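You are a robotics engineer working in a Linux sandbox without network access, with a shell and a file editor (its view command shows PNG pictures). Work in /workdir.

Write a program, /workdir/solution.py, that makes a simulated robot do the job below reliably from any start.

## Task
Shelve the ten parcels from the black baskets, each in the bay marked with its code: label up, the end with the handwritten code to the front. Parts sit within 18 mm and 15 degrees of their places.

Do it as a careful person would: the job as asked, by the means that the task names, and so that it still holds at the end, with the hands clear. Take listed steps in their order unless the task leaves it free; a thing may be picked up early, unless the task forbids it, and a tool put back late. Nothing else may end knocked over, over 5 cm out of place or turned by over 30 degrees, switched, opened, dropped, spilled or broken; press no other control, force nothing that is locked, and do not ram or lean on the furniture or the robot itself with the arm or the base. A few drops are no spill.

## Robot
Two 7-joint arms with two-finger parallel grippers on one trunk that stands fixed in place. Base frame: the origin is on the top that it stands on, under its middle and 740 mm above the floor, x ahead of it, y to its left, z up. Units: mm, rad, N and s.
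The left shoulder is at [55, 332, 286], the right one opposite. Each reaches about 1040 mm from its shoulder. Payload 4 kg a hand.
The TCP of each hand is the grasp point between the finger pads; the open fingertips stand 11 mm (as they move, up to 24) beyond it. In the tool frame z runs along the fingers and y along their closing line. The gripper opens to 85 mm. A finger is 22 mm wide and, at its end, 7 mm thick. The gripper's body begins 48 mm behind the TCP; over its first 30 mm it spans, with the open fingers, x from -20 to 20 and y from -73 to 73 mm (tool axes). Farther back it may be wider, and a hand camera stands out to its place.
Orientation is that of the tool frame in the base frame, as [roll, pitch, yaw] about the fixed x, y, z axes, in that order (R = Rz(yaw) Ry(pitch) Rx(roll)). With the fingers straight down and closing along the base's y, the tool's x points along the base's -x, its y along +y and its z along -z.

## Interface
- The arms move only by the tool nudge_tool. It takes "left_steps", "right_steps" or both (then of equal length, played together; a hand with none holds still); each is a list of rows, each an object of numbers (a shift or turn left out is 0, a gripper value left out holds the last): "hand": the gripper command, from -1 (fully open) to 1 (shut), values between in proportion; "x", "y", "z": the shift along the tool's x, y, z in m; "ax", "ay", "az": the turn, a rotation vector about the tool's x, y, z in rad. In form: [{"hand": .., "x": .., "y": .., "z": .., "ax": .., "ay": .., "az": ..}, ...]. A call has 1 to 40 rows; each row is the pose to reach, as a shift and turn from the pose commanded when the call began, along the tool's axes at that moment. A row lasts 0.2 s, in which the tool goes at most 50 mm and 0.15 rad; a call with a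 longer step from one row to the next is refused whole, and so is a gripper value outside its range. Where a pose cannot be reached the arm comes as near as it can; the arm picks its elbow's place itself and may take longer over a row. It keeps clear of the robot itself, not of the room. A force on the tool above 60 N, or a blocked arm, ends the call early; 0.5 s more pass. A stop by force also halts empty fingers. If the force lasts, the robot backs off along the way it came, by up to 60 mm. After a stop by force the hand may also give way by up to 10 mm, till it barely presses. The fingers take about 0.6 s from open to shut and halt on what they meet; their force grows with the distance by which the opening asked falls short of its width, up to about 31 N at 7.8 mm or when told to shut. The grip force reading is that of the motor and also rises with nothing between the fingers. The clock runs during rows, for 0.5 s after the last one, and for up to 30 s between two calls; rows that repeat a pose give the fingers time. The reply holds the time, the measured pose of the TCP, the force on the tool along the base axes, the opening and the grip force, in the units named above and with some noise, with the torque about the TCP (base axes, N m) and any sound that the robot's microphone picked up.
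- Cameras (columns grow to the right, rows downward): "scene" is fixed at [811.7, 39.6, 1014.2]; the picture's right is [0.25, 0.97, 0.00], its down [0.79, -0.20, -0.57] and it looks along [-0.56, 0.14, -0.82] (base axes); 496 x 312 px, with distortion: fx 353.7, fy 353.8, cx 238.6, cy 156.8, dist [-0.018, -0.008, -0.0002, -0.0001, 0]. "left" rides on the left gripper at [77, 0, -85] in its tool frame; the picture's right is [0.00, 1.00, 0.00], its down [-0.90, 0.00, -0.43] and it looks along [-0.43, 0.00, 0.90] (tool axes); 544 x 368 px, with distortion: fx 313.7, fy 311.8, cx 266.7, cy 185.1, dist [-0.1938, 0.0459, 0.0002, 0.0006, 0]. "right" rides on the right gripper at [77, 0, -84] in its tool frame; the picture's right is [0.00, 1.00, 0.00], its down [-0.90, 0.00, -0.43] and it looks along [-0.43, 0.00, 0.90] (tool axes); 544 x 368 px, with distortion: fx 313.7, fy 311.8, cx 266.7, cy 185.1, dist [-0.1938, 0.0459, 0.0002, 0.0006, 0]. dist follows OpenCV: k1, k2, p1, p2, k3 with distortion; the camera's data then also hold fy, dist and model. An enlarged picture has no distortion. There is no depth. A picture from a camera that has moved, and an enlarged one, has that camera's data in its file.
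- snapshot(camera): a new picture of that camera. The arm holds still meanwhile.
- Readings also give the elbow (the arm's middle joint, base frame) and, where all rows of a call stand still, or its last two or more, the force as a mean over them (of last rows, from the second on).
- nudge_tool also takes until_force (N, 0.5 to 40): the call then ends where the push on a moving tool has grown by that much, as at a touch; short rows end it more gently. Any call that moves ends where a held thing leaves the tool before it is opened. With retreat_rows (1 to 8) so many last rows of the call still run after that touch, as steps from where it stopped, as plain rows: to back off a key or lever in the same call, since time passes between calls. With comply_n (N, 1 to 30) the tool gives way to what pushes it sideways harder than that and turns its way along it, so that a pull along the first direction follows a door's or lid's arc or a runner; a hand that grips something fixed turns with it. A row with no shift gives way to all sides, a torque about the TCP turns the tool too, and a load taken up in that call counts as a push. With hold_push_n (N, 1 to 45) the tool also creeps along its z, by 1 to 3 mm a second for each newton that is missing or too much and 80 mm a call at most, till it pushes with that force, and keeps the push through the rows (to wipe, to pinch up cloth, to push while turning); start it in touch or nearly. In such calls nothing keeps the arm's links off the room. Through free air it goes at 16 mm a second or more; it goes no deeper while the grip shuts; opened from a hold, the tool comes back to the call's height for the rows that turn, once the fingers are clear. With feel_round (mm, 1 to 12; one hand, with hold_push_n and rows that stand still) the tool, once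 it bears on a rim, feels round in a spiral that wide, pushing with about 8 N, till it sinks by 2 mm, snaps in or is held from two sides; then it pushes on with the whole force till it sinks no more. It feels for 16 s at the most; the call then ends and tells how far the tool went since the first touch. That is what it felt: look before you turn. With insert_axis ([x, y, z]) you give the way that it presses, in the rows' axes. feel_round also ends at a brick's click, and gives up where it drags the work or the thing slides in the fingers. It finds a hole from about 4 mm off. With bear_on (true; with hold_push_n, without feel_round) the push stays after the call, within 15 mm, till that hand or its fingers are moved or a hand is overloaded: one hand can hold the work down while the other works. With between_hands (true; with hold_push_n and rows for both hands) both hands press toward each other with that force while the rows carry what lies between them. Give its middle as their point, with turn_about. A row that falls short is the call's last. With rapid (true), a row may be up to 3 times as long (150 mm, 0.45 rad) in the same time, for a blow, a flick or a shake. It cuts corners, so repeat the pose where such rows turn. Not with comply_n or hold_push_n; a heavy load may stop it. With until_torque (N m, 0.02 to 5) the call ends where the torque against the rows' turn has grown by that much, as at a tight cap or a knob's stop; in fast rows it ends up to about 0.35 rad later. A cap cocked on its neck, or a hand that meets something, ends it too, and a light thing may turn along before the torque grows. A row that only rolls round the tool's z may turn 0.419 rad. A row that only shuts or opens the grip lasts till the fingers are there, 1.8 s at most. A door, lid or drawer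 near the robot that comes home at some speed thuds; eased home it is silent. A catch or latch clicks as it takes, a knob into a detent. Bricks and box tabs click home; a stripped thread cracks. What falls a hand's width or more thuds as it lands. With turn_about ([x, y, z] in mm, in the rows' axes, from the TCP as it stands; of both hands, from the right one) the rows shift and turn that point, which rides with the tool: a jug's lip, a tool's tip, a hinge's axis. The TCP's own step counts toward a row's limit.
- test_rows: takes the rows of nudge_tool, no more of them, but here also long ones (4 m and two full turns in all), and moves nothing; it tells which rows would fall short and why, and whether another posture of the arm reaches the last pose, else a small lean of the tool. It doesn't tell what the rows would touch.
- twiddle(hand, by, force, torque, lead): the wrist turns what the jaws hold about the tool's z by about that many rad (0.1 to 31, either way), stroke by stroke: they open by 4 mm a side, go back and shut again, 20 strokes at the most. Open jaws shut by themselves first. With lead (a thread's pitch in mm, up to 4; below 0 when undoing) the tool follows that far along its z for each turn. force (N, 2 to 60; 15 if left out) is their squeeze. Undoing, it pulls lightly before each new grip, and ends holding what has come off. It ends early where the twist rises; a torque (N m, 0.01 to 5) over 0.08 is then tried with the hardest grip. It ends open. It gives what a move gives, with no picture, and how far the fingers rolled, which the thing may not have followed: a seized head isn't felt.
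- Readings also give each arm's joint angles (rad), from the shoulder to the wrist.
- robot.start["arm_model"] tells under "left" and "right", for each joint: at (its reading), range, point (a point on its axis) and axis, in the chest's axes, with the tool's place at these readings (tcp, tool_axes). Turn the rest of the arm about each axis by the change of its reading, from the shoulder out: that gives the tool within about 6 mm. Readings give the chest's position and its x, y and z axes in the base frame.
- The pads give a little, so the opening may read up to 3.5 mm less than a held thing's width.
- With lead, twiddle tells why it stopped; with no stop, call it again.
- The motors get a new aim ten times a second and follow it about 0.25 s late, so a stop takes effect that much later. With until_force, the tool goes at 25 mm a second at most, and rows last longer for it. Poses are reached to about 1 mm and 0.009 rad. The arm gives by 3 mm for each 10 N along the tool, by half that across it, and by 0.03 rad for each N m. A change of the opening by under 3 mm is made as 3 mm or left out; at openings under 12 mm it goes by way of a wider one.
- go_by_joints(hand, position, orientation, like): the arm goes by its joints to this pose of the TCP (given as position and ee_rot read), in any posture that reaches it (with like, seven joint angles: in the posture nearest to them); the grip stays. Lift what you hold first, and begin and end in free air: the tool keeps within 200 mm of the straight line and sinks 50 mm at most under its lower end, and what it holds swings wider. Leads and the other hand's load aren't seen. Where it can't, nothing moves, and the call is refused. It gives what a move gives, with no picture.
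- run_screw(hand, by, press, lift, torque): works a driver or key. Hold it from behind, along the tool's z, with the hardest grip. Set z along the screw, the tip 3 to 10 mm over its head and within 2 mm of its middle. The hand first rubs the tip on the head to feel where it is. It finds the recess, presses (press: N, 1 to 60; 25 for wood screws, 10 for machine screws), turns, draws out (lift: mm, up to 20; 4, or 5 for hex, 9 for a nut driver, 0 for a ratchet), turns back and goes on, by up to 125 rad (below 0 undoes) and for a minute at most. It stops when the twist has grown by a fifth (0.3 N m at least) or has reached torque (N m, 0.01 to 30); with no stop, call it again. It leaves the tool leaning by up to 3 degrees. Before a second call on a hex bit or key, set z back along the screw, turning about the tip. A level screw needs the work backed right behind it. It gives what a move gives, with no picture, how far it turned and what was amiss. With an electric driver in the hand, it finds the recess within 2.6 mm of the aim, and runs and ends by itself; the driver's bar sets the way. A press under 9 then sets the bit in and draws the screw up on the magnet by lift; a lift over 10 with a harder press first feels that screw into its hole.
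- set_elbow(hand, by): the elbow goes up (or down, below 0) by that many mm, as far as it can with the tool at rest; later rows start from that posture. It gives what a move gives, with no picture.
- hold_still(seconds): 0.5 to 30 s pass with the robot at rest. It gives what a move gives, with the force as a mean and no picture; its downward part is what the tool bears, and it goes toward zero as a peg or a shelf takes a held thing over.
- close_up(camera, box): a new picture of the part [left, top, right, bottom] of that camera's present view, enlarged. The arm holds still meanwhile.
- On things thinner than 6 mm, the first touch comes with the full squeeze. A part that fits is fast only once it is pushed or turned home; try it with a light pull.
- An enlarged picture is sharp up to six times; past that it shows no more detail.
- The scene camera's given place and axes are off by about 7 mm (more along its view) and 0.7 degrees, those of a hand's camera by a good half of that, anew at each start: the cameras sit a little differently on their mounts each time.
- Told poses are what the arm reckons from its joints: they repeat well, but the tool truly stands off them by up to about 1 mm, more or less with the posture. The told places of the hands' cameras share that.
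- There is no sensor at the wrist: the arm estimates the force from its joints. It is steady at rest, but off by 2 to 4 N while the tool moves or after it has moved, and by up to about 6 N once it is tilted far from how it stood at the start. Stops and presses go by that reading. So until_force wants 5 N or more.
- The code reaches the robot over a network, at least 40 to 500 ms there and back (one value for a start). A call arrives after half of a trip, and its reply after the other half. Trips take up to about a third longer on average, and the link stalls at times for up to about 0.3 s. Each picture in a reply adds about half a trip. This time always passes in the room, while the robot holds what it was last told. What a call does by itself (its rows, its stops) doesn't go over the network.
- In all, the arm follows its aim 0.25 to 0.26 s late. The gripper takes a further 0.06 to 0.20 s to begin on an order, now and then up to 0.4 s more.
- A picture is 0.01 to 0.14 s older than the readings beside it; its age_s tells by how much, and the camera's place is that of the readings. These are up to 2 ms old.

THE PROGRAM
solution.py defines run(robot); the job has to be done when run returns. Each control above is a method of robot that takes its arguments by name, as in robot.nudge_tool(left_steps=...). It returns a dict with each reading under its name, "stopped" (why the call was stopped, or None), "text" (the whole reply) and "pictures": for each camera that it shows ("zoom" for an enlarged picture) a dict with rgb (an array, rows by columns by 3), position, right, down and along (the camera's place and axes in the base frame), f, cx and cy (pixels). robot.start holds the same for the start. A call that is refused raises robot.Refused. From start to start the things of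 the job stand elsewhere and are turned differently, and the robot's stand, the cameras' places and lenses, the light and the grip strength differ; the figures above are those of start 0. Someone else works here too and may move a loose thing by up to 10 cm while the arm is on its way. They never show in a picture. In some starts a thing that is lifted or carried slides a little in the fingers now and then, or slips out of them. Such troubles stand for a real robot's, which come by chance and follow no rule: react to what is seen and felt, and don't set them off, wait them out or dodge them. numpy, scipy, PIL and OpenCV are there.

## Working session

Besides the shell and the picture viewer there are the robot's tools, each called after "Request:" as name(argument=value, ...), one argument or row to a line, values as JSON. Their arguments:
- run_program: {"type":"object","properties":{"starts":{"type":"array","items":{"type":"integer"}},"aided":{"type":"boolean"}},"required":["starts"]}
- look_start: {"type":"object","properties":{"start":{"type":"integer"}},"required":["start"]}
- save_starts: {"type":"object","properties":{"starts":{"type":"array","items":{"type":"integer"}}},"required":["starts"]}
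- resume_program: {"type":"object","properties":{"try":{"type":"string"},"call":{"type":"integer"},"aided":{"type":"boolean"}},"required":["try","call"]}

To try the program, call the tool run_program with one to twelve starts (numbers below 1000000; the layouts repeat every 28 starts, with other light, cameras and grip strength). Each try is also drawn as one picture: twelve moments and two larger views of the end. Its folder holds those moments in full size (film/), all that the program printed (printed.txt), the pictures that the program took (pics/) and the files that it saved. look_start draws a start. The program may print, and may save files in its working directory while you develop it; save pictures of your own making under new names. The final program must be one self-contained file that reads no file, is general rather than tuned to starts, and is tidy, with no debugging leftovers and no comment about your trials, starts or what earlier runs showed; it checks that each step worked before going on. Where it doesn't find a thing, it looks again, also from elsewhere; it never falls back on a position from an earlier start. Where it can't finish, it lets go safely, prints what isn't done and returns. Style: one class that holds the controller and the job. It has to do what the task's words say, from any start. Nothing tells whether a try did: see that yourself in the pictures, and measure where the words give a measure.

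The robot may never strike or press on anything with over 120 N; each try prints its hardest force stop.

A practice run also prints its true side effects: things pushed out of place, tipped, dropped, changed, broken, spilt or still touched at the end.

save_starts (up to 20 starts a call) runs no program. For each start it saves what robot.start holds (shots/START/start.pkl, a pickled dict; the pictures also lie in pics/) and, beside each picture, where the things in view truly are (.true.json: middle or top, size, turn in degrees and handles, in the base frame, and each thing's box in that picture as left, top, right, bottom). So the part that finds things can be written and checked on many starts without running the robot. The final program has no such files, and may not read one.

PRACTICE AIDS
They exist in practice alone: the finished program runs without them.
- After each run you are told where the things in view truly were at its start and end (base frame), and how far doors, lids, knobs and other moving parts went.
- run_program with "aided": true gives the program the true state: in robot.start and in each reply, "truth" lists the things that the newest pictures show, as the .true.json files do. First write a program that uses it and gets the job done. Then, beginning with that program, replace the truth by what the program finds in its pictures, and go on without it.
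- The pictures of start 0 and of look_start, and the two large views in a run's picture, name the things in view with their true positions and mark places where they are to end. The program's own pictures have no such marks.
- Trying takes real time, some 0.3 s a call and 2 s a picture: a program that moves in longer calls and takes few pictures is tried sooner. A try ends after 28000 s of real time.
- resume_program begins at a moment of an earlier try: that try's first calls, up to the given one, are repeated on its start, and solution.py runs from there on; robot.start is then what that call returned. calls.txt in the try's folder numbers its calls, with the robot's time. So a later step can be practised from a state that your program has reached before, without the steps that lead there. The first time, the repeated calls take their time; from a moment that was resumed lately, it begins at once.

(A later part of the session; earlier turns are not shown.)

```bash
cd /workdir && cat dev/dbg.py && wc -l dev/core.py && ls
```

```text
# ---- development wrapper
import pickle, time, traceback
class Spy:
    def __init__(s, robot):
        s.r=robot; s.start=robot.start; s.Refused=robot.Refused; s.calls=[]; s.f=open('trace.txt','w'); s.n=0; s.t=0
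    def note(s,*a): print(*a,file=s.f,flush=True)
    def __getattr__(s,name):
        def call(**kw):
            try: r=getattr(s.r,name)(**kw)
            except s.Refused as e: s.note('  REFUSED',name,e); s.calls.append((name,kw,e.args)); raise
            s.n+=1; s.calls.append((name,kw,r)); s.t=r.get('t',s.t); s.truth=r.get('truth') or getattr(s,'truth',None)
            h='left' if 'left_steps' in kw or kw.get('hand')=='left' else 'right'
            if h+'_position' in r and name not in('snapshot','close_up'):
                extra=[l for l in r['text'].split('\n') if not l.startswith(('t:','left_','right_','chest','stopped')) and 'joints allow' not in l]
                s.note(f"  #{s.n} t{s.t:.0f} {name[:5]} n{len(kw.get(h+'_steps',[]))}",r[h+'_position'],'q',np.round(r[h+'_joint angles'],1).tolist(),'ex',r[h+'_elbow'][0],'gap',r[h+'_finger_gap'],r[h+'_finger_force'],'F',r[h+'_ft_force'],'STOP '+str(r['stopped']).split(';')[0][8:] if r['stopped'] else '',*extra)
            else: s.note(f'  #{s.n} {name}')
            return r
        return call
def short(v):
    if isinstance(v,np.ndarray):
        if v.shape==(3,3): return 'R'+str(np.degrees(Rotation.from_matrix(v).as_euler('xyz')).round(1).tolist())
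        return str(v.round(1).tolist()) if v.size<9 else 'arr%d'%len(v)
    if isinstance(v,SimpleNamespace):
        if hasattr(v,'tries'): return 'P'+getattr(v,'name','')+short(v.centre)+short(v.axes)+('' if v.located else '?')
        if hasattr(v,'rgb'): return 'view'
        return '{'+' '.join(k+'='+short(x) for k,x in vars(v).items())+'}'
    if isinstance(v,(list,tuple)): return '('+' '.join(short(x) for x in v[:12])+')'
    if isinstance(v,(float,np.floating)): return f'{v:.2f}'
    return str(v)
WIDTHS={'4-3':50,'7-5':46,'7-2':54,'4-1':48,'7-3':52,'4-5':45,'7-1':55,'4-2':49,'7-4':53,'4-4':47}
def traced(job,spy):
    import warnings;warnings.simplefilter('ignore',UserWarning)
    for name in 'middle_of_work find_tag_rows find_basket match_codes plan plan_rescue refresh seat take set_down look_for inspect fit_box stray_cardboard swing check_rack'.split():
        def wrap_(f,name=name):
            def g(*a,**k):
                t=time.process_time();r=f(*a,**k);t=time.process_time()-t
                if name=='match_codes':
                    for p in job.parcels:
                        i=[b is p.bay for b in job.bays].index(True);p.name=('7-','4-')[i//5]+str(i%5+1);spy.note('   ',short(p),short(p.size),short(p.parallax),short(job.likeness(p.code,p.bay.code)))
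                    spy.note('   ',short(job.rack),short(job.mount*[1,1,1,57,57,57]));r=len(job.parcels)
                if name=='inspect' and getattr(spy,'truth',None):
                    p=a[0];T=spy.truth if isinstance(spy.truth,list) else spy.truth.get('things',[])
                    T=[x for x in T if 'parcel' in x['name'] and x['size'][0]==WIDTHS[p.name]] or [x for x in T if 'parcel' in x['name']]
                    m=p.centre-p.axes[:,2]*p.size[2]/2
                    x=min(T,key=lambda x:np.linalg.norm(m-x['centre'])) if T else None
                    if x: r=f"err {short(m-x['centre'])} tilt {np.degrees(np.arccos(np.clip(p.axes[2,2],-1,1))):.0f}/{x['tilt']} yaw {x['yaw']}"
                if name in('plan','plan_rescue') and r is None: return r
                spy.note(name,*[short(x) for x in a[:1] if isinstance(x,SimpleNamespace)],'->',short(r),f'cpu{t:.0f}' if t>3 else '');return r
            return g
        setattr(job,name,wrap_(getattr(job,name)))
def run(robot):
    spy=Spy(robot);job=ParcelShelver(spy);traced(job,spy)
    if 'sabotage' in globals(): sabotage(job,spy)
    try: job.run()
    except Exception: traceback.print_exc(file=spy.f);print('CRASH',traceback.format_exc()[-300:])
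    spy.f.close()
    pickle.dump((robot.start,spy.calls),open('calls.pkl','wb'))
    print('tries',sum(p.tries for p in job.parcels))
1263 dev/core.py
dev
pics
runs
shots
solution.py
start0
tmp
```

```bash
cd /workdir && sed -n 1,430p dev/core.py
```

```text
"""Shelve ten coded parcels from two baskets, each in the bay whose tag bears its code.

Units are mm and rad. A pose is a pair of a position and axes (as columns). A parcel's frame lies in
the middle of its label, with x toward the end that bears the handwritten code (the foot of the
label) and z out of the label. A grip is the tool's pose in that frame.
"""
import functools
import itertools
from types import SimpleNamespace

import cv2
import numpy as np
from scipy import ndimage, optimize
from scipy.spatial.transform import Rotation

PARCEL_COUNT, MOST_TRIES = 10, 12  # tries for each parcel

# The rack, from the middle of its lower front edge: x to the front, z up from the table.
BAY_PITCH, BAY_DEPTH, BAY_SETBACK, BAYS_PER_TIER, DIVIDER_HEIGHT = 78.0, 126.0, 67.0, 5, 12.0
TIERS = ((0.0, 25.3, 40.0), (140.0, 120.5, 135.0))  # set back by, tag height, shelf height
TAG_AXES = np.array([[0.0, 0, 1], [0, 1, 0], [-1, 0, 0]])

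BASKET_SIZE, BASKET_RIM, BASKET_WALL, BASKET_FLOOR = (356.0, 210.0), 34.0, 6.0, 4.0
USUAL_TOP = 58.0  # of a parcel in a basket

# The printed form of a label: from and to along it, from and to across it, brightness.
LABEL_LAYOUT = (
    (0, 1, 0, 1, 1.0), (.02, .09, .04, .40, .62), (.02, .09, .62, .95, .8), (.12, .26, .08, .9, .56),
    (.27, .35, .2, .8, .8), (.36, .55, .05, .62, .9), (.38, .54, .7, .95, .6), (.62, .85, .15, .42, .66),
    (.72, .77, .42, .62, .6), (.62, .85, .62, .88, .68), (.9, .95, .1, .7, .8))
LABEL_SHARE = 0.89  # of the parcel's width
TEXTURE_STEP = 0.8
FLAT, FREE, IN_GRIP = [0, 1, 5], [0, 1, 2, 3, 4, 5], [0, 1, 2, 4, 5]  # freedoms of a picture fit

FULL_GAP = 85.2
CAMERA_ON_TOOL, CAMERA_TILT = np.array([77.0, 0.0, -85.0]), 0.444
ELBOW_LIMIT = -105.0  # the elbow stays ahead of this x, off the wall behind the robot
SLIDE = 15.0  # room under a carried parcel in case it slides down
BLOCKED = 100.0  # the cost of a grip that would touch something
NO_LOAD = np.empty((0, 3))
UP = np.array([0.0, 0.0, 1.0])
FLIP = np.diag([1.0, -1.0, -1.0])  # the usual grip's axes: fingers down, camera over the parcel's front


def turn(vector):
    return Rotation.from_rotvec(vector).as_matrix()


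def rotvec(axes):
    return Rotation.from_matrix(axes).as_rotvec()


def heading(yaw):
    return turn([0.0, 0.0, yaw])


def wrap(angle):
    return (angle + np.pi) % (2 * np.pi) - np.pi


def yaw_of(axes):
    return np.arctan2(axes[1, 0], axes[0, 0])


def downward(yaw, pitch=0.0):
    """Tool axes with the fingers down and the camera toward yaw; pitch tips the fingers away from it."""
    return heading(yaw) @ FLIP @ turn([0.0, -pitch, 0.0])


def raised(position, height):
    return np.array([position[0], position[1], max(position[2], height)])


def grid(centre, axes, size, step):
    """Points of a plane patch, with rows along its x axis and columns along its y axis."""
    a, b = [(np.arange(n) - (n - 1) / 2) * step for n in np.round(np.divide(size, step)).astype(int)]
    return centre + a[:, None, None] * axes[:, 0] + b[None, :, None] * axes[:, 1]


def cast(eye, points, height):
    """Where points show on a level plane, seen from eye."""
    return eye + (points - eye) * (eye[2] - height) / np.maximum(eye[2] - points[..., 2:], 1.0)


def levelled(axes):
    """The axes of a box, turned so that it rests on its lowest face."""
    top = axes[:, np.argmax(abs(axes[2]))]
    return turn(np.cross(top * np.sign(top[2]), UP) / np.sinc(np.arccos(min(abs(top[2]), 1)) / np.pi)) @ axes


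def turns_to_go(top):
    """How many quarter turns in the hand bring the label up when this side of a parcel is on top."""
    return 0 if top[2] > 0.5 else 1 if abs(top[0]) > 0.5 else 2


def tool_pose(pose, grip):
    return pose[0] + pose[1] @ grip.at, pose[1] @ grip.axes


def block(centre, yaw, length, width, top):
    """An upright obstacle that reaches down to the table."""
    return np.array([centre[0], centre[1], yaw, length / 2, width / 2, top])


def clearance(points, blocks):
    """The least distance of the points (..., n, 3) from each block; below zero inside it."""
    x, y, yaw, half_length, half_width, top = np.reshape(blocks, (-1, 6)).T
    dx, dy = points[..., 0, None] - x, points[..., 1, None] - y
    along = abs(dx * np.cos(yaw) + dy * np.sin(yaw)) - half_length
    across = abs(dy * np.cos(yaw) - dx * np.sin(yaw)) - half_width
    return np.maximum(np.maximum(along, across), points[..., 2, None] - top).min(axis=-2)


def print_on(patch):
    """A label's print, with light and shadow taken out."""
    paper = cv2.morphologyEx(patch, cv2.MORPH_CLOSE, np.ones((9, 9), np.uint8))
    return (patch + 10) / (cv2.GaussianBlur(paper, (0, 0), 1) + 10)


def best_match(image, pattern):
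    """How well the pattern matches at best, and how many pixels off the image's middle."""
    score = cv2.matchTemplate(image, pattern, cv2.TM_CCOEFF_NORMED)
    return score.max(), np.unravel_index(score.argmax(), score.shape) - (np.array(score.shape) - 1) / 2


def tip_reach(gap):
    """How far the fingertips stand beyond the TCP at this opening."""
    return np.sqrt(57.5 ** 2 - (gap / 2 - 5.6) ** 2) - 33.0


def hand_outline(gap):
    """Points round fingers, knuckles, camera and wrist, in the tool frame."""
    profile = ((0, 0, 11), (3.7, 0, 11), (7.5, 0, 11), (14, 6, 8), (14, 39, 14), (23, 42, 14), (32, 45, 14))
    points = [(x * half, side * (gap / 2 + out), tip_reach(gap) - up)
              for out, up, half in profile for side in (-1, 1) for x in (-1, 0, 1)]
    points += [(x, y, -48) for x in (-20, 20) for y in (-70, 0, 70)]
    points += [(x, y, z) for x, z in ((-58, -78), (60, -78), (97, -78), (97, -118)) for y in (-22, 22)]
    points += [(x, y, z) for x, y in ((48, 0), (-48, 0), (0, 48), (0, -48)) for z in (-130, -190, -250, -310)]
    return np.array(points, float)


class ParcelShelver:
    """Drives the arm that stands behind the rack and does the job with it."""

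    def __init__(self, robot):
        self.robot = robot
        self.reading = robot.start
        self.hand = None
        self.mount = np.zeros(6)  # how the hand camera sits off its told place: shift, turn
        self.rack = None
        self.bays = []
        self.baskets = []
        self.parcels = []
        self.load = NO_LOAD  # outline of the held parcel in the tool frame

    # ------------------------------------------------------------------ the arm

    def pose(self):
        axes = Rotation.from_euler("xyz", self.reading[self.hand + "_ee_rot"]).as_matrix()
        return np.array(self.reading[self.hand + "_position"], float), axes

    def gap(self):
        return self.reading[self.hand + "_finger_gap"]

    def holds(self):
        return self.reading[self.hand + "_finger_force"] > 5

    def lowest_tip(self):
        position, axes = self.pose()
        return position[2] + (hand_outline(self.gap()) @ axes[2]).min()

    def joints(self):
        return np.array(self.reading[self.hand + "_joint angles"], float)

    def model(self):
        return self.robot.start["arm_model"][self.hand]

    def arm_foot(self):
        return np.array(self.model()["point"][0][:2])

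    def bearing(self, point):
        return np.arctan2(*(point[:2] - self.arm_foot())[::-1])

    def is_at(self, position, axes):
        here, here_axes = self.pose()
        return np.linalg.norm(here - position) < 7 and np.linalg.norm(rotvec(here_axes.T @ axes)) < 0.04

    def kinematics(self, joints):
        """The tool's pose, the elbow's place and the tool's Jacobian at these joint angles."""
        model = self.model()
        axes, shift, hinges = np.eye(3), np.array(self.robot.start["chest position"], float), []
        for angle, at, point, axis in zip(joints, model["at"], model["point"], model["axis"]):
            hinges.append((axes @ point + shift, axes @ axis))
            step = turn(np.multiply(axis, angle - at))
            shift, axes = shift + axes @ (point - step @ point), axes @ step
        position, (points, directions) = axes @ model["tcp"] + shift, np.swapaxes(hinges, 0, 1)
        return SimpleNamespace(position=position, axes=axes @ np.transpose(model["tool_axes"]), elbow=points[3],
                               jacobian=np.c_[np.cross(directions, position - points), 300 * directions].T)

    def posture(self, position, axes):
        """Joint angles for a pose, with the elbow up as far as the joints' ranges allow; None if out of reach."""
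        def misses(joints):
            arm = self.kinematics(joints)
            return np.r_[arm.position - position, 300 * rotvec(arm.axes @ axes.T), 2 * joints[2]]

        def slopes(joints):
            return np.vstack([self.kinematics(joints).jacobian, 2 * np.eye(7)[2]])

        low, high = np.transpose(self.model()["range"])
        spare = np.array([0.05, 0.05, 0.05, 0.0, 0.05, 0.0, 0.25])
        found = []
        for roll in (-2.0, 0.0, 2.0):
            seed = [self.bearing(position) * self.model()["axis"][0][2], 0.3, 0, 1.6, 0, 1.2, roll]
            fit = optimize.least_squares(misses, np.clip(seed, low + 0.3, high - 0.3), slopes,
                                         (low + spare, high - spare), max_nfev=40)
            if np.linalg.norm(fit.fun[:6]) < 2 and self.kinematics(fit.x).elbow[0] > ELBOW_LIMIT:
                found.append(fit.x)
        return min(found, key=lambda joints: abs(joints[2]) + 0.1 * abs(joints[6]), default=None)

    def foresee(self, joints, poses):
        """How the arm follows a path from a posture, moving its joints as little as their ranges allow."""
        (low, high), rear, cramped, wound = np.transpose(self.model()["range"]), np.inf, False, False
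        allowed = min(ELBOW_LIMIT, self.kinematics(joints).elbow[0] - 5)
        for (position, axes), share in itertools.product(poses, (1 / 3, 1 / 2, 1)):
            arm = self.kinematics(joints)
            miss = share * np.r_[position - arm.position, 300 * rotvec(axes @ arm.axes.T)]
            wanted = joints + np.linalg.pinv(arm.jacobian) @ miss
            free = (low < wanted) & (wanted < high)
            joints = np.clip(joints + np.linalg.pinv(arm.jacobian * free) @ miss, low, high)
            rear, cramped = min(rear, arm.elbow[0]), cramped or not free.all()
            wound = wound or not low[6] + 0.2 < joints[6] < high[6] - 0.2
        return SimpleNamespace(joints=joints, elbow_room=rear - allowed, cramped=cramped, wound=wound)

    def follows_well(self, poses, twist):
        """Whether the arm follows a path from here with its elbow up and forward and no joint at its limit."""
        path = self.foresee(self.joints(), poses)
        return path.elbow_room > 0 and not (path.cramped or path.wound) and abs(path.joints[2]) < twist

    # ------------------------------------------------------------------ motion

    def command(self, name, **arguments):
        """Give the robot an order. True if it was neither refused nor stopped."""
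        try:
            self.reading = getattr(self.robot, name)(**arguments)
        except self.robot.Refused:
            return False
        return not self.reading["stopped"]

    def play(self, poses, **options):
        """Run through the poses, one a row. True if nothing stopped the arm."""
        while poses:
            here, here_axes = self.pose()
            rows = []
            for position, axes in poses[:40]:
                swing = rotvec(here_axes.T @ axes)
                if rows and np.linalg.norm(swing) > 2.8:
                    break
                values = [*(here_axes.T @ (position - here) / 1000), *swing]
                rows.append(dict(zip(("x", "y", "z", "ax", "ay", "az"), map(float, values))))
            poses = poses[len(rows):]
            if not self.command("nudge_tool", **{self.hand + "_steps": rows}, **options):
                return False
        return True

    def set_gap(self, gap):
        self.command("nudge_tool", **{self.hand + "_steps": [{"hand": float(np.clip(1 - 2 * gap / FULL_GAP, -1, 1))}]})

    def unwound(self, position, axes, near):
        """A pose as (position, yaw, lean), with the yaw counted within half a turn of near."""
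        yaw = near + wrap(2 * np.arctan2(*Rotation.from_matrix(axes @ FLIP).as_quat()[2:]) - near)
        return position, yaw, rotvec(downward(yaw).T @ axes)

    def leg(self, start, end, stride=34.0):
        """Eased poses from one (position, yaw, lean) to the next."""
        (p0, yaw0, lean0), (p1, yaw1, lean1) = start, end
        swing = abs(yaw1 - yaw0) + np.linalg.norm(lean1 - lean0)
        count = int(max(np.linalg.norm(p1 - p0) / stride, swing / 0.115)) + 2
        share = np.cumsum(np.minimum(1, np.minimum(np.arange(count) + 1, count - np.arange(count)) / 2))
        return [(p0 + (p1 - p0) * t, downward(yaw0 + (yaw1 - yaw0) * t) @ turn(lean0 + (lean1 - lean0) * t))
                for t in share / share[-1]]

    def straight(self, position, axes, stride=34.0):
        start = self.unwound(*self.pose(), 0.0)
        return self.leg(start, self.unwound(position, axes, start[1]), stride)

    def line(self, position, axes, stride=34.0, **options):
        """Go straight to a pose near by."""
        return self.play(self.straight(position, axes, stride), **options)

    def rise(self, height):
        """Go straight up; where that would swing the elbow back, put the elbow up on the way."""
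        here, axes = self.pose()
        if not self.follows_well(self.straight(raised(here, height), axes), 2.0):
            if not self.line(raised(here, min(height, here[2] + 70)), axes):
                return False
            self.command("set_elbow", hand=self.hand, by=100)
        return self.line(raised(here, height), axes)

    def gently(self, position, axes):
        """Go slowly to a pose and stop at a touch. A stop counts only if it comes again."""
        loaded = self.holds()
        if self.foresee(self.joints(), self.straight(position, axes, 10.0)).elbow_room < -10:
            return False
        return any(self.line(position, axes, 5.0, until_force=8) for _ in range(2) if self.holds() == loaded)

    def crossing(self, start, end):
        """The level part of a journey; it swings wide of the arm's own foot."""
        foot = self.arm_foot()
        least = min(200.0, *[np.linalg.norm(p[0][:2] - foot) for p in (start, end)])
        for stride in (34.0, 24.0, 14.0):
            poses = self.leg(start, end, stride)
            for position, _ in poses:
                out = position[:2] - foot
                position[:2] = foot + out * max(1, least / np.linalg.norm(out))
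            if np.linalg.norm(np.diff([p for p, _ in poses], axis=0), axis=1).max() < 46:
                break
        return poses

    def travel(self, position, axes, onward=0.0):
        """Go up as far as the things on the way ask, across, and down to a pose, ready to sink onward from it."""
        here, here_axes = self.pose()
        sense = -np.sign(np.dot(self.model()["axis"][6], self.model()["tool_axes"][2]))
        start = self.unwound(here, here_axes, self.bearing(here) + sense * self.joints()[6])
        end = self.unwound(position, axes, self.bearing(position))
        outline, blocks = np.vstack([hand_outline(self.gap()), self.load]), self.low_blocks()
        ceiling = max(b[5] for b in blocks) + 55 - min((outline @ a[2]).min() for a in (here_axes, axes))
        for height in np.arange(min(here[2], position[2], ceiling), ceiling + 10, 10):
            first, last = [(raised(p[0], height), *p[1:]) for p in (start, end)]
            across = self.crossing(first, last)
            if clearance(np.vstack([p + outline @ a.T for p, a in across]), blocks).min() > 14:
                break
        poses = (self.leg(start, first) if height > here[2] + 1 else []) + across
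        poses += self.leg(last, end) if height > position[2] + 1 else []
        sinking = [(position - depth * UP, axes) for depth in np.arange(onward, 0, -15)[::-1]]
        if self.follows_well(poses + sinking, 1.6 if len(self.load) else 0.7):
            return self.play(poses) and self.is_at(position, axes)
        return self.swing(position, axes, ceiling)

    def swing(self, position, axes, height):
        """Reach a pose by the joints, from a height that clears everything; this puts the elbow up again."""
        here = self.pose()[0]
        if here[2] < height - 2 and not self.rise(height):
            return False
        if not self.by_joints(raised(position, height), axes):
            for bearing in (self.bearing(here) / 2, self.bearing(position) / 2):
                if not self.reading["stopped"]:
                    self.by_joints(np.r_[self.arm_foot() + 400 * heading(bearing)[:2, 0], height], downward(bearing))
            if self.reading["stopped"] or not self.by_joints(raised(position, height), axes):
                return False
        return (height < position[2] + 2 or self.line(position, axes)) and self.is_at(position, axes)

    def by_joints(self, position, axes):
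        joints = self.posture(position, axes)
        return joints is not None and self.command(
            "go_by_joints", hand=self.hand, position=position.tolist(), like=joints.tolist(),
            orientation=Rotation.from_matrix(axes).as_euler("xyz").tolist())

    def park(self):
        """Take the hand out to its own side, high over everything."""
        spot = np.r_[self.arm_foot() + [160, np.sign(self.arm_foot()[1]) * 330], 380]
        return self.travel(spot, downward(0.5 * self.bearing(spot)))

    def aim(self, place, yaw, pitch):
        """Bring the hand camera to a place, or as near to it as can be, still looking at the same spot."""
        outward, blocks = heading(self.bearing(place))[:, 0], self.low_blocks() + self.tall_blocks()
        spot = (place[2] - USUAL_TOP) * np.array([np.tan(pitch + CAMERA_TILT), 0, 1])
        detours = itertools.product((0, 25, -25, 50, -50, 100, -100, 150), (0, 40, 80, 120))
        for out, up in sorted(detours, key=np.linalg.norm):
            detour = out * outward + up * UP
            axes = downward(yaw, np.arctan2(*(spot + detour @ heading(yaw))[::2]) - CAMERA_TILT)
            position = place + detour - axes @ CAMERA_ON_TOOL
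            if clearance(position + hand_outline(self.gap()) @ axes.T, blocks).min() > 20 \
                    and self.posture(position, axes) is not None:
                return self.travel(position, axes)
        return False

    # ------------------------------------------------------------------ pictures

    def as_view(self, picture):
        rgb = picture["rgb"].astype(np.float32)
        return SimpleNamespace(
            rgb=rgb, paper=rgb.min(axis=2), red=rgb[..., 0].copy(),
            place=np.array(picture["position"], float),
            axes=np.array([picture["right"], picture["down"], picture["along"]], float).T,
            focus=np.array([picture["f"], picture.get("fy", picture["f"])]),
            middle=np.array([picture["cx"], picture["cy"]]), dist=picture.get("dist", np.zeros(5)))

    def snapshot(self):
        return self.as_view(self.robot.snapshot(camera=self.hand)["pictures"][self.hand])

    def close_up(self, view, point, half_width):
        """An enlarged picture of what lies round a point of the present view."""
        height, width = view.paper.shape
        half = half_width * view.focus[0] / np.linalg.norm(point - view.place) * np.array([1, height / width])
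        half = np.minimum(half, [width / 2, height / 2])
        middle = np.clip(self.project(view, point[None])[0], half, [width, height] - half)
        box = [int(v) for v in (*(middle - half), *(middle + half))]
        return self.as_view(self.robot.close_up(camera=self.hand, box=box)["pictures"]["zoom"])

    def camera(self, view):
        return view.place + view.axes @ self.mount[:3], view.axes @ turn(self.mount[3:])

    def direction(self, view, points):
        """Where points lie in the camera's ideal picture plane."""
        place, axes = self.camera(view)
        local = (points - place) @ axes
        return local[..., :2] / np.maximum(local[..., 2:], 1e-3)

    def project(self, view, points):
        x, y = np.moveaxis(self.direction(view, points), -1, 0)
        k1, k2, p1, p2, k3 = view.dist
        r = np.minimum(x * x + y * y, 2.5)
        gain = 1 + r * (k1 + r * (k2 + r * k3))
        bent = np.stack([x * gain + 2 * p1 * x * y + p2 * (r + 2 * x * x),
                         y * gain + 2 * p2 * x * y + p1 * (r + 2 * y * y)], axis=-1)
        return np.where(r[..., None] < 2.5, bent * view.focus + view.middle, -1e4)

    def sample(self, view, image, points, step=None):
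        """The image's values at a grid of points, smoothed to suit its step, and which points are in view."""
        if step:
            distance = np.linalg.norm(points.mean(axis=(0, 1)) - view.place)
            image = cv2.GaussianBlur(image, (0, 0), max(0.3, 0.4 * step * view.focus[0] / distance))
        u, v = np.moveaxis(self.project(view, points).astype(np.float32), -1, 0)
        inside = (u >= 0) & (u <= image.shape[1] - 1) & (v >= 0) & (v <= image.shape[0] - 1)
        return cv2.remap(image, u, v, cv2.INTER_LINEAR, borderMode=cv2.BORDER_REPLICATE), inside

    def cardboard(self, view):
        """How brown each pixel is, with the picture's colour cast taken out."""
        rgb = cv2.GaussianBlur(view.rgb, (0, 0), 0.8)
        cast = np.median((rgb[..., 0] + 10) / (rgb[..., 2] + 10))
```

```bash
cd /workdir && sed -n 430,850p dev/core.py
```

```text
        cast = np.median((rgb[..., 0] + 10) / (rgb[..., 2] + 10))
        red, blue = rgb[..., 0], rgb[..., 2] * np.float32(np.clip(cast, 0.7, 1.25))
        return (red - blue) / (red + blue + 20)

    def search(self, view, image, patterns, step, centre, span, yaws, least):
        """Where patterns match on the level plane through centre, best first: (score, point, yaw, pattern)."""
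        plan, inside = self.sample(view, image, grid(centre, np.eye(3), (2 * span, 2 * span), step), step)
        plan[~inside] = np.median(plan)
        middle, hits = (len(plan) - 1) / 2, []
        for yaw in yaws:
            warp = cv2.getRotationMatrix2D((middle, middle), -np.degrees(yaw), 1)
            turned = cv2.warpAffine(plan, warp, plan.shape, borderMode=cv2.BORDER_REFLECT)
            for number, pattern in enumerate(patterns):
                score = cv2.matchTemplate(turned, pattern, cv2.TM_CCOEFF_NORMED)
                for peak in np.argwhere((score > least) & (score == cv2.dilate(score, np.ones((15, 15))))):
                    offset = (peak + (np.array(pattern.shape) - 1) / 2 - middle) * step
                    hits.append((score[tuple(peak)], centre + heading(yaw) @ [*offset, 0], yaw, number))
        return sorted(hits, key=lambda hit: -hit[0])

    def align(self, view, image, pattern, step, centre, axes, free, blurs=(2.5, 1.2), prepare=np.asarray):
        """Fit a flat pattern to the picture; free picks from its shifts, its turns and its scale."""
        place, _ = self.camera(view)
        local, scale = grid(np.zeros(3), np.eye(3), np.multiply(pattern.shape, step), step), 1.0
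        image = cv2.GaussianBlur(image, (0, 0), max(0.3, 0.4 * step * view.focus[0] / np.linalg.norm(centre - place)))

        def detail(values, inside, blur):
            weight = inside.astype(np.float32)
            fine, coarse = [cv2.GaussianBlur(values * weight, (0, 0), sigma / step)
                            / np.maximum(cv2.GaussianBlur(weight, (0, 0), sigma / step), 1e-3)
                            for sigma in (blur, 3 * blur + 4)]
            return (fine - coarse) / ((fine - coarse)[inside].std() + 1e-6)

        for blur in blurs:
            for _ in range(15):
                patch, inside = self.sample(view, image, centre + scale * local @ axes.T)
                core = ndimage.binary_erosion(inside)
                eye = (place - centre) @ axes
                if core.mean() < 0.35 or eye[2] < 10:
                    return SimpleNamespace(centre=centre, axes=axes, scale=scale, score=0.0, seen=0.0)
                seen, wanted = detail(prepare(patch), inside, blur), detail(pattern, inside, blur)
                du, dv = [slope[core] for slope in np.gradient((seen + wanted) / 2, step * scale)]
                points = scale * local[core]
                rays = points - eye
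                slope = np.stack([du, dv, -(du * rays[:, 0] + dv * rays[:, 1]) / rays[:, 2]], axis=1)
                jacobian = np.c_[slope, np.cross(points, slope) / 30, (slope * points).sum(axis=1) / 30][:, free]
                miss = (wanted - seen)[core]
                weighted = jacobian.T / (1 + (miss / 0.7) ** 2)
                normal = weighted @ jacobian
                change = np.zeros(7)
                damping = (1e-4 * np.trace(normal) / len(free) + 1e-9) * np.eye(len(free))
                change[free] = np.linalg.solve(normal + damping, weighted @ miss)
                change *= min(1, 2 * blur / max(abs(change).max(), 1e-9))
                centre, axes = centre + axes @ change[:3], axes @ turn(change[3:6] / 30)
                scale *= np.exp(change[6] / 30)
                if abs(change).max() < 0.03:
                    break
        score = float(np.mean(seen[core] * wanted[core]) / (seen[core].std() * wanted[core].std() + 1e-6))
        return SimpleNamespace(centre=centre, axes=axes, scale=scale, score=score, seen=float(inside.mean()))

    # ------------------------------------------------------------------ labels, tags and codes

    def label_pattern(self, width, step):
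        points = grid(np.zeros(3), np.eye(3), (1.55 * width, 1.1 * width), step / 2)
        along, across = points[..., 0] / (1.414 * width) + 0.5, points[..., 1] / width + 0.5
        pattern = np.full(along.shape, 0.35, np.float32)
        for top, foot, left, right, shade in LABEL_LAYOUT:
            pattern[(along > top) & (along < foot) & (across > left) & (across < right)] = shade
        return cv2.resize(pattern, None, fx=0.5, fy=0.5, interpolation=cv2.INTER_AREA)

    def find_labels(self, view, centre, span):
        """The upward labels round a point, as they show on the level plane through it."""
        widths, labels, tried = (37, 41, 45, 50, 55), [], []
        patterns = [cv2.GaussianBlur(self.label_pattern(width, 1.6), (0, 0), 0.8) for width in widths]
        hits = self.search(view, view.paper, patterns, 1.6, centre, span, np.radians(range(0, 360, 10)), 0.45)
        for _, point, yaw, number in hits:
            if len(tried) < 24 and all(np.linalg.norm(point - other) > 10 for other in tried) \
                    and all(np.linalg.norm(point - label.centre) > 38 for label in labels):
                tried.append(point)
                pattern = self.label_pattern(widths[number], TEXTURE_STEP)
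                fits = [self.align(view, view.paper, pattern, TEXTURE_STEP, point, heading(yaw + flip), FLAT + [6])
                        for flip in (0, np.pi)]
                label = max(fits, key=lambda fit: fit.score)
                if label.score > 0.72 and label.seen > 0.9:
                    label.width = widths[number] * label.scale
                    labels.append(label)
        return labels

    def tag_pattern(self, step, count=1):
        points = grid(np.zeros(3), np.eye(3), (28, 48 + BAY_PITCH * (count - 1)), step / 2)
        up, across = abs(points[..., 0]), abs((points[..., 1] + BAY_PITCH / 2) % BAY_PITCH - BAY_PITCH / 2)
        pattern = np.where((up < 12) & (across < 20), 1.0, 0.78).astype(np.float32)
        pattern[(up < 6.5) & (across > 4.5) & (across < 13)] = 0.62
        pattern[(up < 1) & (across < 13)] = 0.45
        return cv2.resize(pattern, None, fx=0.5, fy=0.5, interpolation=cv2.INTER_AREA)

    def find_tag_rows(self, view):
        """The rack's pose at which both rows of tags match best: (score, front middle, yaw)."""
        step, best = 1.5, (-1.0, None, None)
        row = self.tag_pattern(step, BAYS_PER_TIER)
        for yaw in np.radians(np.arange(-15, 16, 1.5)):
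            axes = heading(yaw)
            for ahead in np.arange(70, 260, 4.0):
                front, score = view.place * [1, 1, 0] - [ahead, 0, 0], 0
                for back, height, _ in TIERS:
                    strip = grid(front + axes @ [-back, 0, height], axes @ TAG_AXES, ((len(row) + 4) * step, 660), step)
                    score += cv2.matchTemplate(self.sample(view, view.red, strip)[0], row, cv2.TM_CCOEFF_NORMED).max(0)
                peak = int(np.argmax(score))
                if score[peak] / len(TIERS) > best[0]:
                    best = (score[peak] / len(TIERS), front + axes[:, 1] * (peak - (len(score) - 1) / 2) * step, yaw)
        return best

    def read_digits(self, view, centre, axes, size):
        """The ink of the two digits of a code, each brought to one size."""
        patch = cv2.GaussianBlur(self.sample(view, view.red, grid(centre, axes, size, size[0] / 60))[0], (0, 0), 1)
        white, black = np.percentile(patch, [70, 4])
        ink = np.clip((white - patch) / (white - black + 1e-6), 0, 1).astype(np.float32)
        _, blobs, stats, _ = cv2.connectedComponentsWithStats((ink > 0.5).astype(np.uint8))
        height, width = ink.shape
        strokes = np.isin(blobs, [i for i, (x, y, w, h, area) in enumerate(stats) if i and area > 40
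                                  and y < 0.65 * height and y + h > 0.35 * height
                                  and x < 0.92 * width and x + w > 0.08 * width])
        if not strokes.any():
            return []
        ink *= cv2.dilate(strokes.astype(np.uint8), np.ones((5, 5)))
        first, last = np.flatnonzero(strokes.any(axis=0))[[0, -1]]
        wide, digits = int(0.36 * (last - first)) + 1, []
        for columns in (slice(first, first + wide), slice(last + 1 - wide, last + 1)):
            top, foot = np.flatnonzero(strokes[:, columns].any(axis=1))[[0, -1]]
            digit = cv2.resize(ink[top:foot + 1, columns], (24, 32), interpolation=cv2.INTER_AREA)
            digits.append(cv2.GaussianBlur(np.pad(digit, 4), (0, 0), 1.3))
        return digits

    def likeness(self, code, other):
        """How alike two handwritten codes are, allowing for slant and breadth; 1 is the same."""
        warps = [np.float32([[wide, slant, 20 - 16 * wide - 20 * slant], [0, 1, 2]])
                 for wide in (0.85, 1, 1.18) for slant in (-0.15, 0, 0.15)]
        return sum(max(cv2.matchTemplate(cv2.warpAffine(a, warp, (40, 44)), b, cv2.TM_CCOEFF_NORMED).max()
                       for warp in warps) for a, b in zip(code, other)) / 2

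    # ------------------------------------------------------------------ survey

    def middle_of_work(self, pictures):
        """The y half way along the cardboard that shows next to white paper and black plastic."""
        table = grid(np.array([260.0, 0, USUAL_TOP]), np.eye(3), (540, 2000), 6.0)
        masks = np.zeros((3, *table.shape[:2]), np.uint8)
        for picture in pictures:
            view = self.as_view(picture)
            bright = view.rgb.max(axis=2)
            for mask, image in zip(masks, (self.cardboard(view) - 0.18, view.paper - 1.2 * np.median(view.paper),
                                           0.4 * np.median(bright) - bright)):
                values, inside = self.sample(view, image, table)
                mask[inside & (values > 0)] = 1
        parcels = masks[0] & cv2.dilate(masks[1], np.ones((9, 9))) & cv2.dilate(masks[2], np.ones((9, 9))) > 0
        return np.percentile(table[parcels][:, 1], [5, 95]).mean() if parcels.any() else 0.0

    def read_tags(self):
        """Look closely at the rack from the front. Gives the pictures, or None if a tag doesn't show."""
        front, axes, views, close = self.rack.front, heading(self.rack.yaw), [], []
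        for ahead, side in ((180, 100), (180, -100), (150, 160), (150, -160), (130, 0)):
            self.aim(front + axes @ [ahead, side, 250], self.rack.yaw, 0.25 + ahead / 400)
            views.append(self.snapshot())
            close += [self.close_up(views[-1], front + axes @ [-back, side, height], 150) for back, height, _ in TIERS]
            self.bays = [self.find_bay(close + views, *place) for place in itertools.product(TIERS, range(BAYS_PER_TIER))]
            if len(views) > 1 and all(self.bays):
                return close + views
        return None

    def find_bay(self, views, tier, column):
        """A bay with its tag's place and code, from the first picture that shows the tag; or None."""
        (back, height, shelf), axes = tier, heading(self.rack.yaw)
        offset = np.array([-back, BAY_PITCH * (column - (BAYS_PER_TIER - 1) / 2), height])
        centre, axes = self.rack.front + axes @ offset, axes @ TAG_AXES
        for view in views:
            _, shift = best_match(self.sample(view, view.red, grid(centre, axes, (60, 76), 1.0), 1.0)[0],
                                  self.tag_pattern(1.0))
            tag = self.align(view, view.red, self.tag_pattern(0.5), 0.5, centre + axes[:, :2] @ shift, axes,
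                             [0, 1], (2.5, 1.5))
            if tag.seen > 0.99 and tag.score > 0.5:
                return SimpleNamespace(centre=tag.centre, axes=tag.axes, offset=offset, shelf=shelf, portrait=view,
                                       code=self.read_digits(view, tag.centre, tag.axes, (19, 35)))
        return None

    def find_rack(self, y):
        """Look for the rack with each arm in turn, the one nearer to y first. Gives the pictures of the tags."""
        hands = [("left", "right"), ("right", "left")]
        for working, self.hand in hands if y > 0 else hands[::-1]:
            self.park()
            self.hand = working
            foot = self.arm_foot()[1]
            for offset in (0, 120, -120):
                self.aim(np.array([580, np.clip(y, foot - 100, foot + 100) + offset, 380]), 0.0, 0.4)
                view = self.snapshot()
                score, front, yaw = self.find_tag_rows(view)
                if score > 0.3:
                    self.rack = SimpleNamespace(front=front, yaw=yaw)
                    views = self.read_tags()
                    if views:
                        return views + [view]
                    self.rack = None
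        return None

    def sideways(self, point):
        """The camera's yaw that suits the arm over a point: outward beside the rack, forward over it."""
        aside = point[1] - self.rack.front[1]
        return np.pi / 2 * np.sign(aside) if abs(aside) > 200 else 0.0

    def overview(self, point):
        """A picture from high over a point."""
        yaw = self.sideways(point)
        self.aim(np.r_[point[:2], 430] + 10 * heading(yaw)[:, 0], yaw, -0.25)
        return self.snapshot()

    def lookouts(self, near):
        """Points over the whole of the work, the nearest first."""
        points = [np.array([x, self.rack.front[1] + y, USUAL_TOP])
                  for x, y in [(280, -130), (280, 130), (430, 0), *itertools.product((130, 340), (-500, -300, 300, 500))]]
        return sorted(points, key=lambda point: np.linalg.norm(point - near))

    def find_basket(self, view, near):
        """The pose of the basket round a point, from its dark rim against the table."""
        step = 3.0
        points = grid(np.zeros(3), np.eye(3), np.add(BASKET_SIZE, 30), step)
        out = (abs(points[..., :2]) - np.divide(BASKET_SIZE, 2)).max(axis=-1)
        pattern = np.clip(out / step + 0.5, 0, 1).astype(np.float32)
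        grey = view.rgb.mean(axis=2)
        table = np.minimum(grey / np.percentile(grey, 60), 1).astype(np.float32)
        table[cv2.dilate((self.cardboard(view) > 0.1).astype(np.uint8), np.ones((3, 3))) > 0] = 0.3
        table = cv2.morphologyEx(table, cv2.MORPH_OPEN, np.ones((7, 7)))
        centre = np.array([near[0], near[1], BASKET_RIM])
        hits = self.search(view, table, [pattern], step, centre, 290, np.radians(np.arange(-45, 46, 1.5)), 0.3)
        if not hits:
            return None
        fit = self.align(view, table, pattern, step, hits[0][1], heading(hits[0][2]), FLAT, (3.0,))
        return SimpleNamespace(centre=fit.centre, yaw=yaw_of(fit.axes), sure=fit.score > 0.58)

    def note_basket(self, view, near):
        """Keep a basket's pose; a doubtful one never takes the place of one that is known."""
        basket = self.find_basket(view, near)
        if basket:
            others = [b for b in self.baskets if np.linalg.norm(b.centre - basket.centre) > 300]
            if basket.sure or len(others) == len(self.baskets) < 2:
                self.baskets = others + [basket]

    def basket_at(self, point, margin):
        """The basket over which a point lies, at least margin inside its rim; or None."""
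        return next((b for b in self.baskets if all(abs((point - b.centre) @ heading(b.yaw))[:2] + margin
                                                    < np.divide(BASKET_SIZE, 2))), None)

    def meet_parcels(self, whole, near):
        """Take a portrait from straight above of each new label round a point. Gives the pictures."""
        labels = self.find_labels(whole, np.r_[near[:2], USUAL_TOP], 260)
        middle = min(labels, key=lambda label: np.linalg.norm((label.centre - near)[:2]), default=None)
        views = [whole]
        for label in sorted(labels, key=lambda label: (label is middle, label.centre[0])):
            if any(np.linalg.norm((label.centre - p.centre)[:2]) < 35 for p in self.parcels):
                continue
            self.aim(np.r_[label.centre[:2], 290], 0.0 if label is middle else self.sideways(near), -0.2)
            views.append(self.snapshot())
            close = self.close_up(views[-1], label.centre, 105)
            for seen in self.find_labels(close, label.centre, 70):
                if np.linalg.norm(seen.centre - label.centre) < 25:
                    self.parcels.append(SimpleNamespace(
                        centre=seen.centre, axes=seen.axes, label_width=seen.width, portrait=close,
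                        size=np.array([115.0, 56.0, 70.0]), located=True, tries=0, balked=[], shunned=[]))
        return views

    def track(self, thing, size, views, free, blurs):
        """The directions in which the pictures show a label or a tag, beginning with its portrait."""
        patch = grid(thing.centre, thing.axes, size, TEXTURE_STEP)
        texture = self.sample(thing.portrait, thing.portrait.paper, patch, TEXTURE_STEP)[0]
        sightings = [(thing.portrait, self.direction(thing.portrait, thing.centre))]
        for view in views:
            eye = (view.place - thing.centre) @ thing.axes
            if np.linalg.norm(view.place - thing.portrait.place) > 5 and eye[2] > 0.35 * np.linalg.norm(eye):
                fit = self.align(view, view.paper, texture, TEXTURE_STEP, thing.centre, thing.axes, free, blurs)
                if fit.score > 0.82 and fit.seen > 0.95:
                    sightings.append((view, self.direction(view, fit.centre)))
        return sightings

    def calibrate(self, basket_views, rack_views, blurs):
        """Adjust the camera's mounting and the places of labels and tags together to all pictures."""
        things = self.parcels + self.bays
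        tracks = [self.track(p, np.multiply((1.5, 1.05), p.label_width), basket_views, FLAT + [6], blurs)
                  for p in self.parcels] + [self.track(bay, (24, 40), rack_views, [0, 1], (1.5,)) for bay in self.bays]
        owner = [number for number, track in enumerate(tracks) for _ in track]
        views, directions = zip(*itertools.chain(*tracks))
        places, axes = np.array([v.place for v in views]), np.array([v.axes for v in views])
        heights = np.array([USUAL_TOP] * len(self.parcels) + [bay.offset[2] for bay in self.bays])
        leeway = np.array([30.0] * len(self.parcels) + [1.5] * len(self.bays))

        def misses(values):
            points = values[6:].reshape(-1, 3)
            local = (np.einsum("ni,nij->nj", points[owner] - places, axes) - values[:3]) @ turn(values[3:6] / 300)
            aside = local[:, :2] - np.array(directions) * local[:, 2:]
            return np.r_[aside.ravel() / 0.4, (points[:, 2] - heights) / leeway, values[:3] / 3, values[3:6] / 2]

        seed = np.r_[self.mount[:3], self.mount[3:] * 300, np.ravel([thing.centre for thing in things])]
        values = optimize.least_squares(misses, seed, loss="soft_l1").x
        ranges = [np.linalg.norm(p.centre - self.camera(p.portrait)[0]) for p in self.parcels]
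        self.mount = np.r_[values[:3], values[3:6] / 300]
        for thing, point in zip(things, values[6:].reshape(-1, 3)):
            thing.centre = point
        for parcel, track, before in zip(self.parcels, tracks, ranges):
            parcel.label_width *= np.linalg.norm(parcel.centre - self.camera(parcel.portrait)[0]) / before
            rays = [(view.place - parcel.centre) / np.linalg.norm(view.place - parcel.centre) for view, _ in track]
            parcel.parallax = np.linalg.norm(np.ptp(rays, axis=0))

    def describe(self, parcel):
        """Take a parcel's size, code and looks from its portrait."""
        view, width, step = parcel.portrait, parcel.label_width, 0.5
        label = self.align(view, view.paper, self.label_pattern(width, TEXTURE_STEP), TEXTURE_STEP,
                           parcel.centre, parcel.axes, [5], (1.2,))
        parcel.axes = label.axes
        parcel.code = self.read_digits(view, parcel.centre + 0.335 * width * parcel.axes[:, 0], parcel.axes,
                                       (0.43 * width, 0.92 * width))
        patch = grid(parcel.centre, parcel.axes, (1.37 * width, 0.92 * width), TEXTURE_STEP)
        parcel.texture = print_on(self.sample(view, view.paper, patch, TEXTURE_STEP)[0])
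        brown, halves = self.cardboard(view), []
        reach = np.arange(0.707 * width + 3, 66, step)
        for sense in (1, -1):
            strip = parcel.centre + sense * reach[:, None, None] * parcel.axes[:, 0] \
                + np.linspace(-0.45, 0.45, 21)[None, :, None] * width * parcel.axes[:, 1]
            profile = np.percentile(self.sample(view, brown, strip)[0], 60, axis=1)
            beyond = np.flatnonzero(profile < 0.5 * profile[:6].mean())
            halves.append(reach[beyond[0]] if len(beyond) else reach[-1])
        parcel.size = np.array([2 * min(halves), width / LABEL_SHARE, parcel.centre[2] - BASKET_FLOOR])

    def fit_rack(self):
        tags, offsets = [np.array([getattr(bay, name)[:2] for bay in self.bays]) for name in ("centre", "offset")]
        a, b = offsets - offsets.mean(axis=0), tags - tags.mean(axis=0)
        yaw = np.arctan2(np.sum(a[:, 0] * b[:, 1] - a[:, 1] * b[:, 0]), np.sum(a * b))
        front = np.r_[tags.mean(axis=0) - heading(yaw)[:2, :2] @ offsets.mean(axis=0), 0]
        self.rack = SimpleNamespace(front=front, yaw=yaw)

    def match_codes(self):
        """Give each parcel the bay whose tag is most like its code; forget those that are in doubt."""
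        sure = [p for p in self.parcels if p.parallax > 0.2]
        scores = np.reshape([self.likeness(p.code, bay.code) for p in sure for bay in self.bays], (-1, len(self.bays)))
        self.parcels = []
        for row, column in zip(*optimize.linear_sum_assignment(-scores)):
            if scores[row, column] > 0.8:
                sure[row].bay = self.bays[column]
                self.parcels.append(sure[row])

    def survey(self, shift):
        """Find rack, baskets and parcels, and which parcel goes where. shift moves the first looks aside."""
        self.rack, self.baskets, self.parcels, self.mount = None, [], [], np.zeros(6)
        rack_views = self.find_rack(self.middle_of_work(self.robot.start["pictures"].values()) + shift)
        if not rack_views:
            return
        views, sights = [], []
        for side in (-1, 1):
            near = self.rack.front + [shift - 160, side * 380, 0]
            for _ in range(4):
                whole = self.overview(near)
                basket = self.find_basket(whole, near)
                if basket is None or basket.sure and np.linalg.norm((basket.centre - near)[:2]) < 50:
                    break
                near = basket.centre
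            sights.append((whole, near))
            views += self.meet_parcels(whole, near)
        for near in self.lookouts(near):
            if len(self.parcels) < PARCEL_COUNT:
                views += self.meet_parcels(self.overview(near), near)
        for blurs in ((5, 2.5, 1.2), (1.2,)):
            self.calibrate(views, rack_views, blurs)
        self.fit_rack()
        for whole, near in sights:
            self.note_basket(whole, near)
        for parcel in self.parcels:
            self.describe(parcel)
        self.match_codes()

    # ------------------------------------------------------------------ keeping track

    def fit_label(self, parcel, view, free, pose, blurs=(4, 2.5, 1.2)):
        return self.align(view, view.paper, parcel.texture, TEXTURE_STEP, *pose, free, blurs, print_on)

    def seek_label(self, parcel, view, centre, axes):
        """Fit the parcel's label from a rough pose: first by a search on its plane, then with all freedoms."""
        size = np.multiply(parcel.texture.shape, TEXTURE_STEP) + 32
        patch = print_on(self.sample(view, view.paper, grid(centre, axes, size, TEXTURE_STEP), TEXTURE_STEP)[0])
        _, shift = best_match(*[cv2.GaussianBlur(image, (0, 0), 2) for image in (patch, parcel.texture)])
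        fits = []
        for start in (centre, centre + axes[:, :2] @ shift * TEXTURE_STEP):
            fit = self.fit_label(parcel, view, FLAT, (start, axes))
            fits.append(self.fit_label(parcel, view, FREE, (fit.centre, fit.axes)))
        return max(fits, key=lambda fit: fit.score)

    def refresh(self, parcel, view):
        """Take the parcel's pose from a close picture, if its label shows near where it was thought to be."""
        fit = self.seek_label(parcel, view, parcel.centre, parcel.axes)
        if fit.score < 0.93 or fit.seen < 0.7:
            return False
        if fit.axes[2, 2] > np.cos(0.06):
            fit = self.fit_label(parcel, view, FLAT + [2], (fit.centre, levelled(fit.axes)), (1.2,))
        parcel.centre, parcel.axes = fit.centre, fit.axes
        return True

    def recognise(self, view, near):
        """Take the poses of all parcels whose labels show level and upward round a point."""
        eye = self.camera(view)[0]
        for height in (USUAL_TOP, 160):
            for label in self.find_labels(view, np.r_[near[:2], height], 260):
                fits = [self.fit_label(p, view, FLAT + [2], (eye + (label.centre - eye) * p.label_width / label.width,
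                                                             label.axes), (1.2,)) for p in self.parcels]
                parcel, fit = max(zip(self.parcels, fits), key=lambda pair: pair[1].score)
                if fit.score > 0.88:
                    tops = np.array([BASKET_FLOOR] + [shelf for _, _, shelf in TIERS]) + parcel.size[2]
                    top = min([*tops[abs(tops - fit.centre[2]) < 10], fit.centre[2]], key=lambda z: z not in tops)
                    parcel.centre, parcel.axes, parcel.located = cast(eye, fit.centre, top), fit.axes, True

    def stray_cardboard(self, view, centre, span):
        """The largest patch of cardboard that no located parcel explains, as points on the plane through centre."""
        step, eye = 2.0, self.camera(view)[0]
        points = grid(centre, np.eye(3), (2 * span, 2 * span), step)
        brown, inside = self.sample(view, self.cardboard(view), points)
        ahead, aside, _ = np.moveaxis(points - self.rack.front, -1, 0)
        mask = ((brown > 0.14) & inside & (ahead < 90) & (abs(aside) < 600)).astype(np.uint8)
        for parcel in self.parcels:
            if parcel.located:
```

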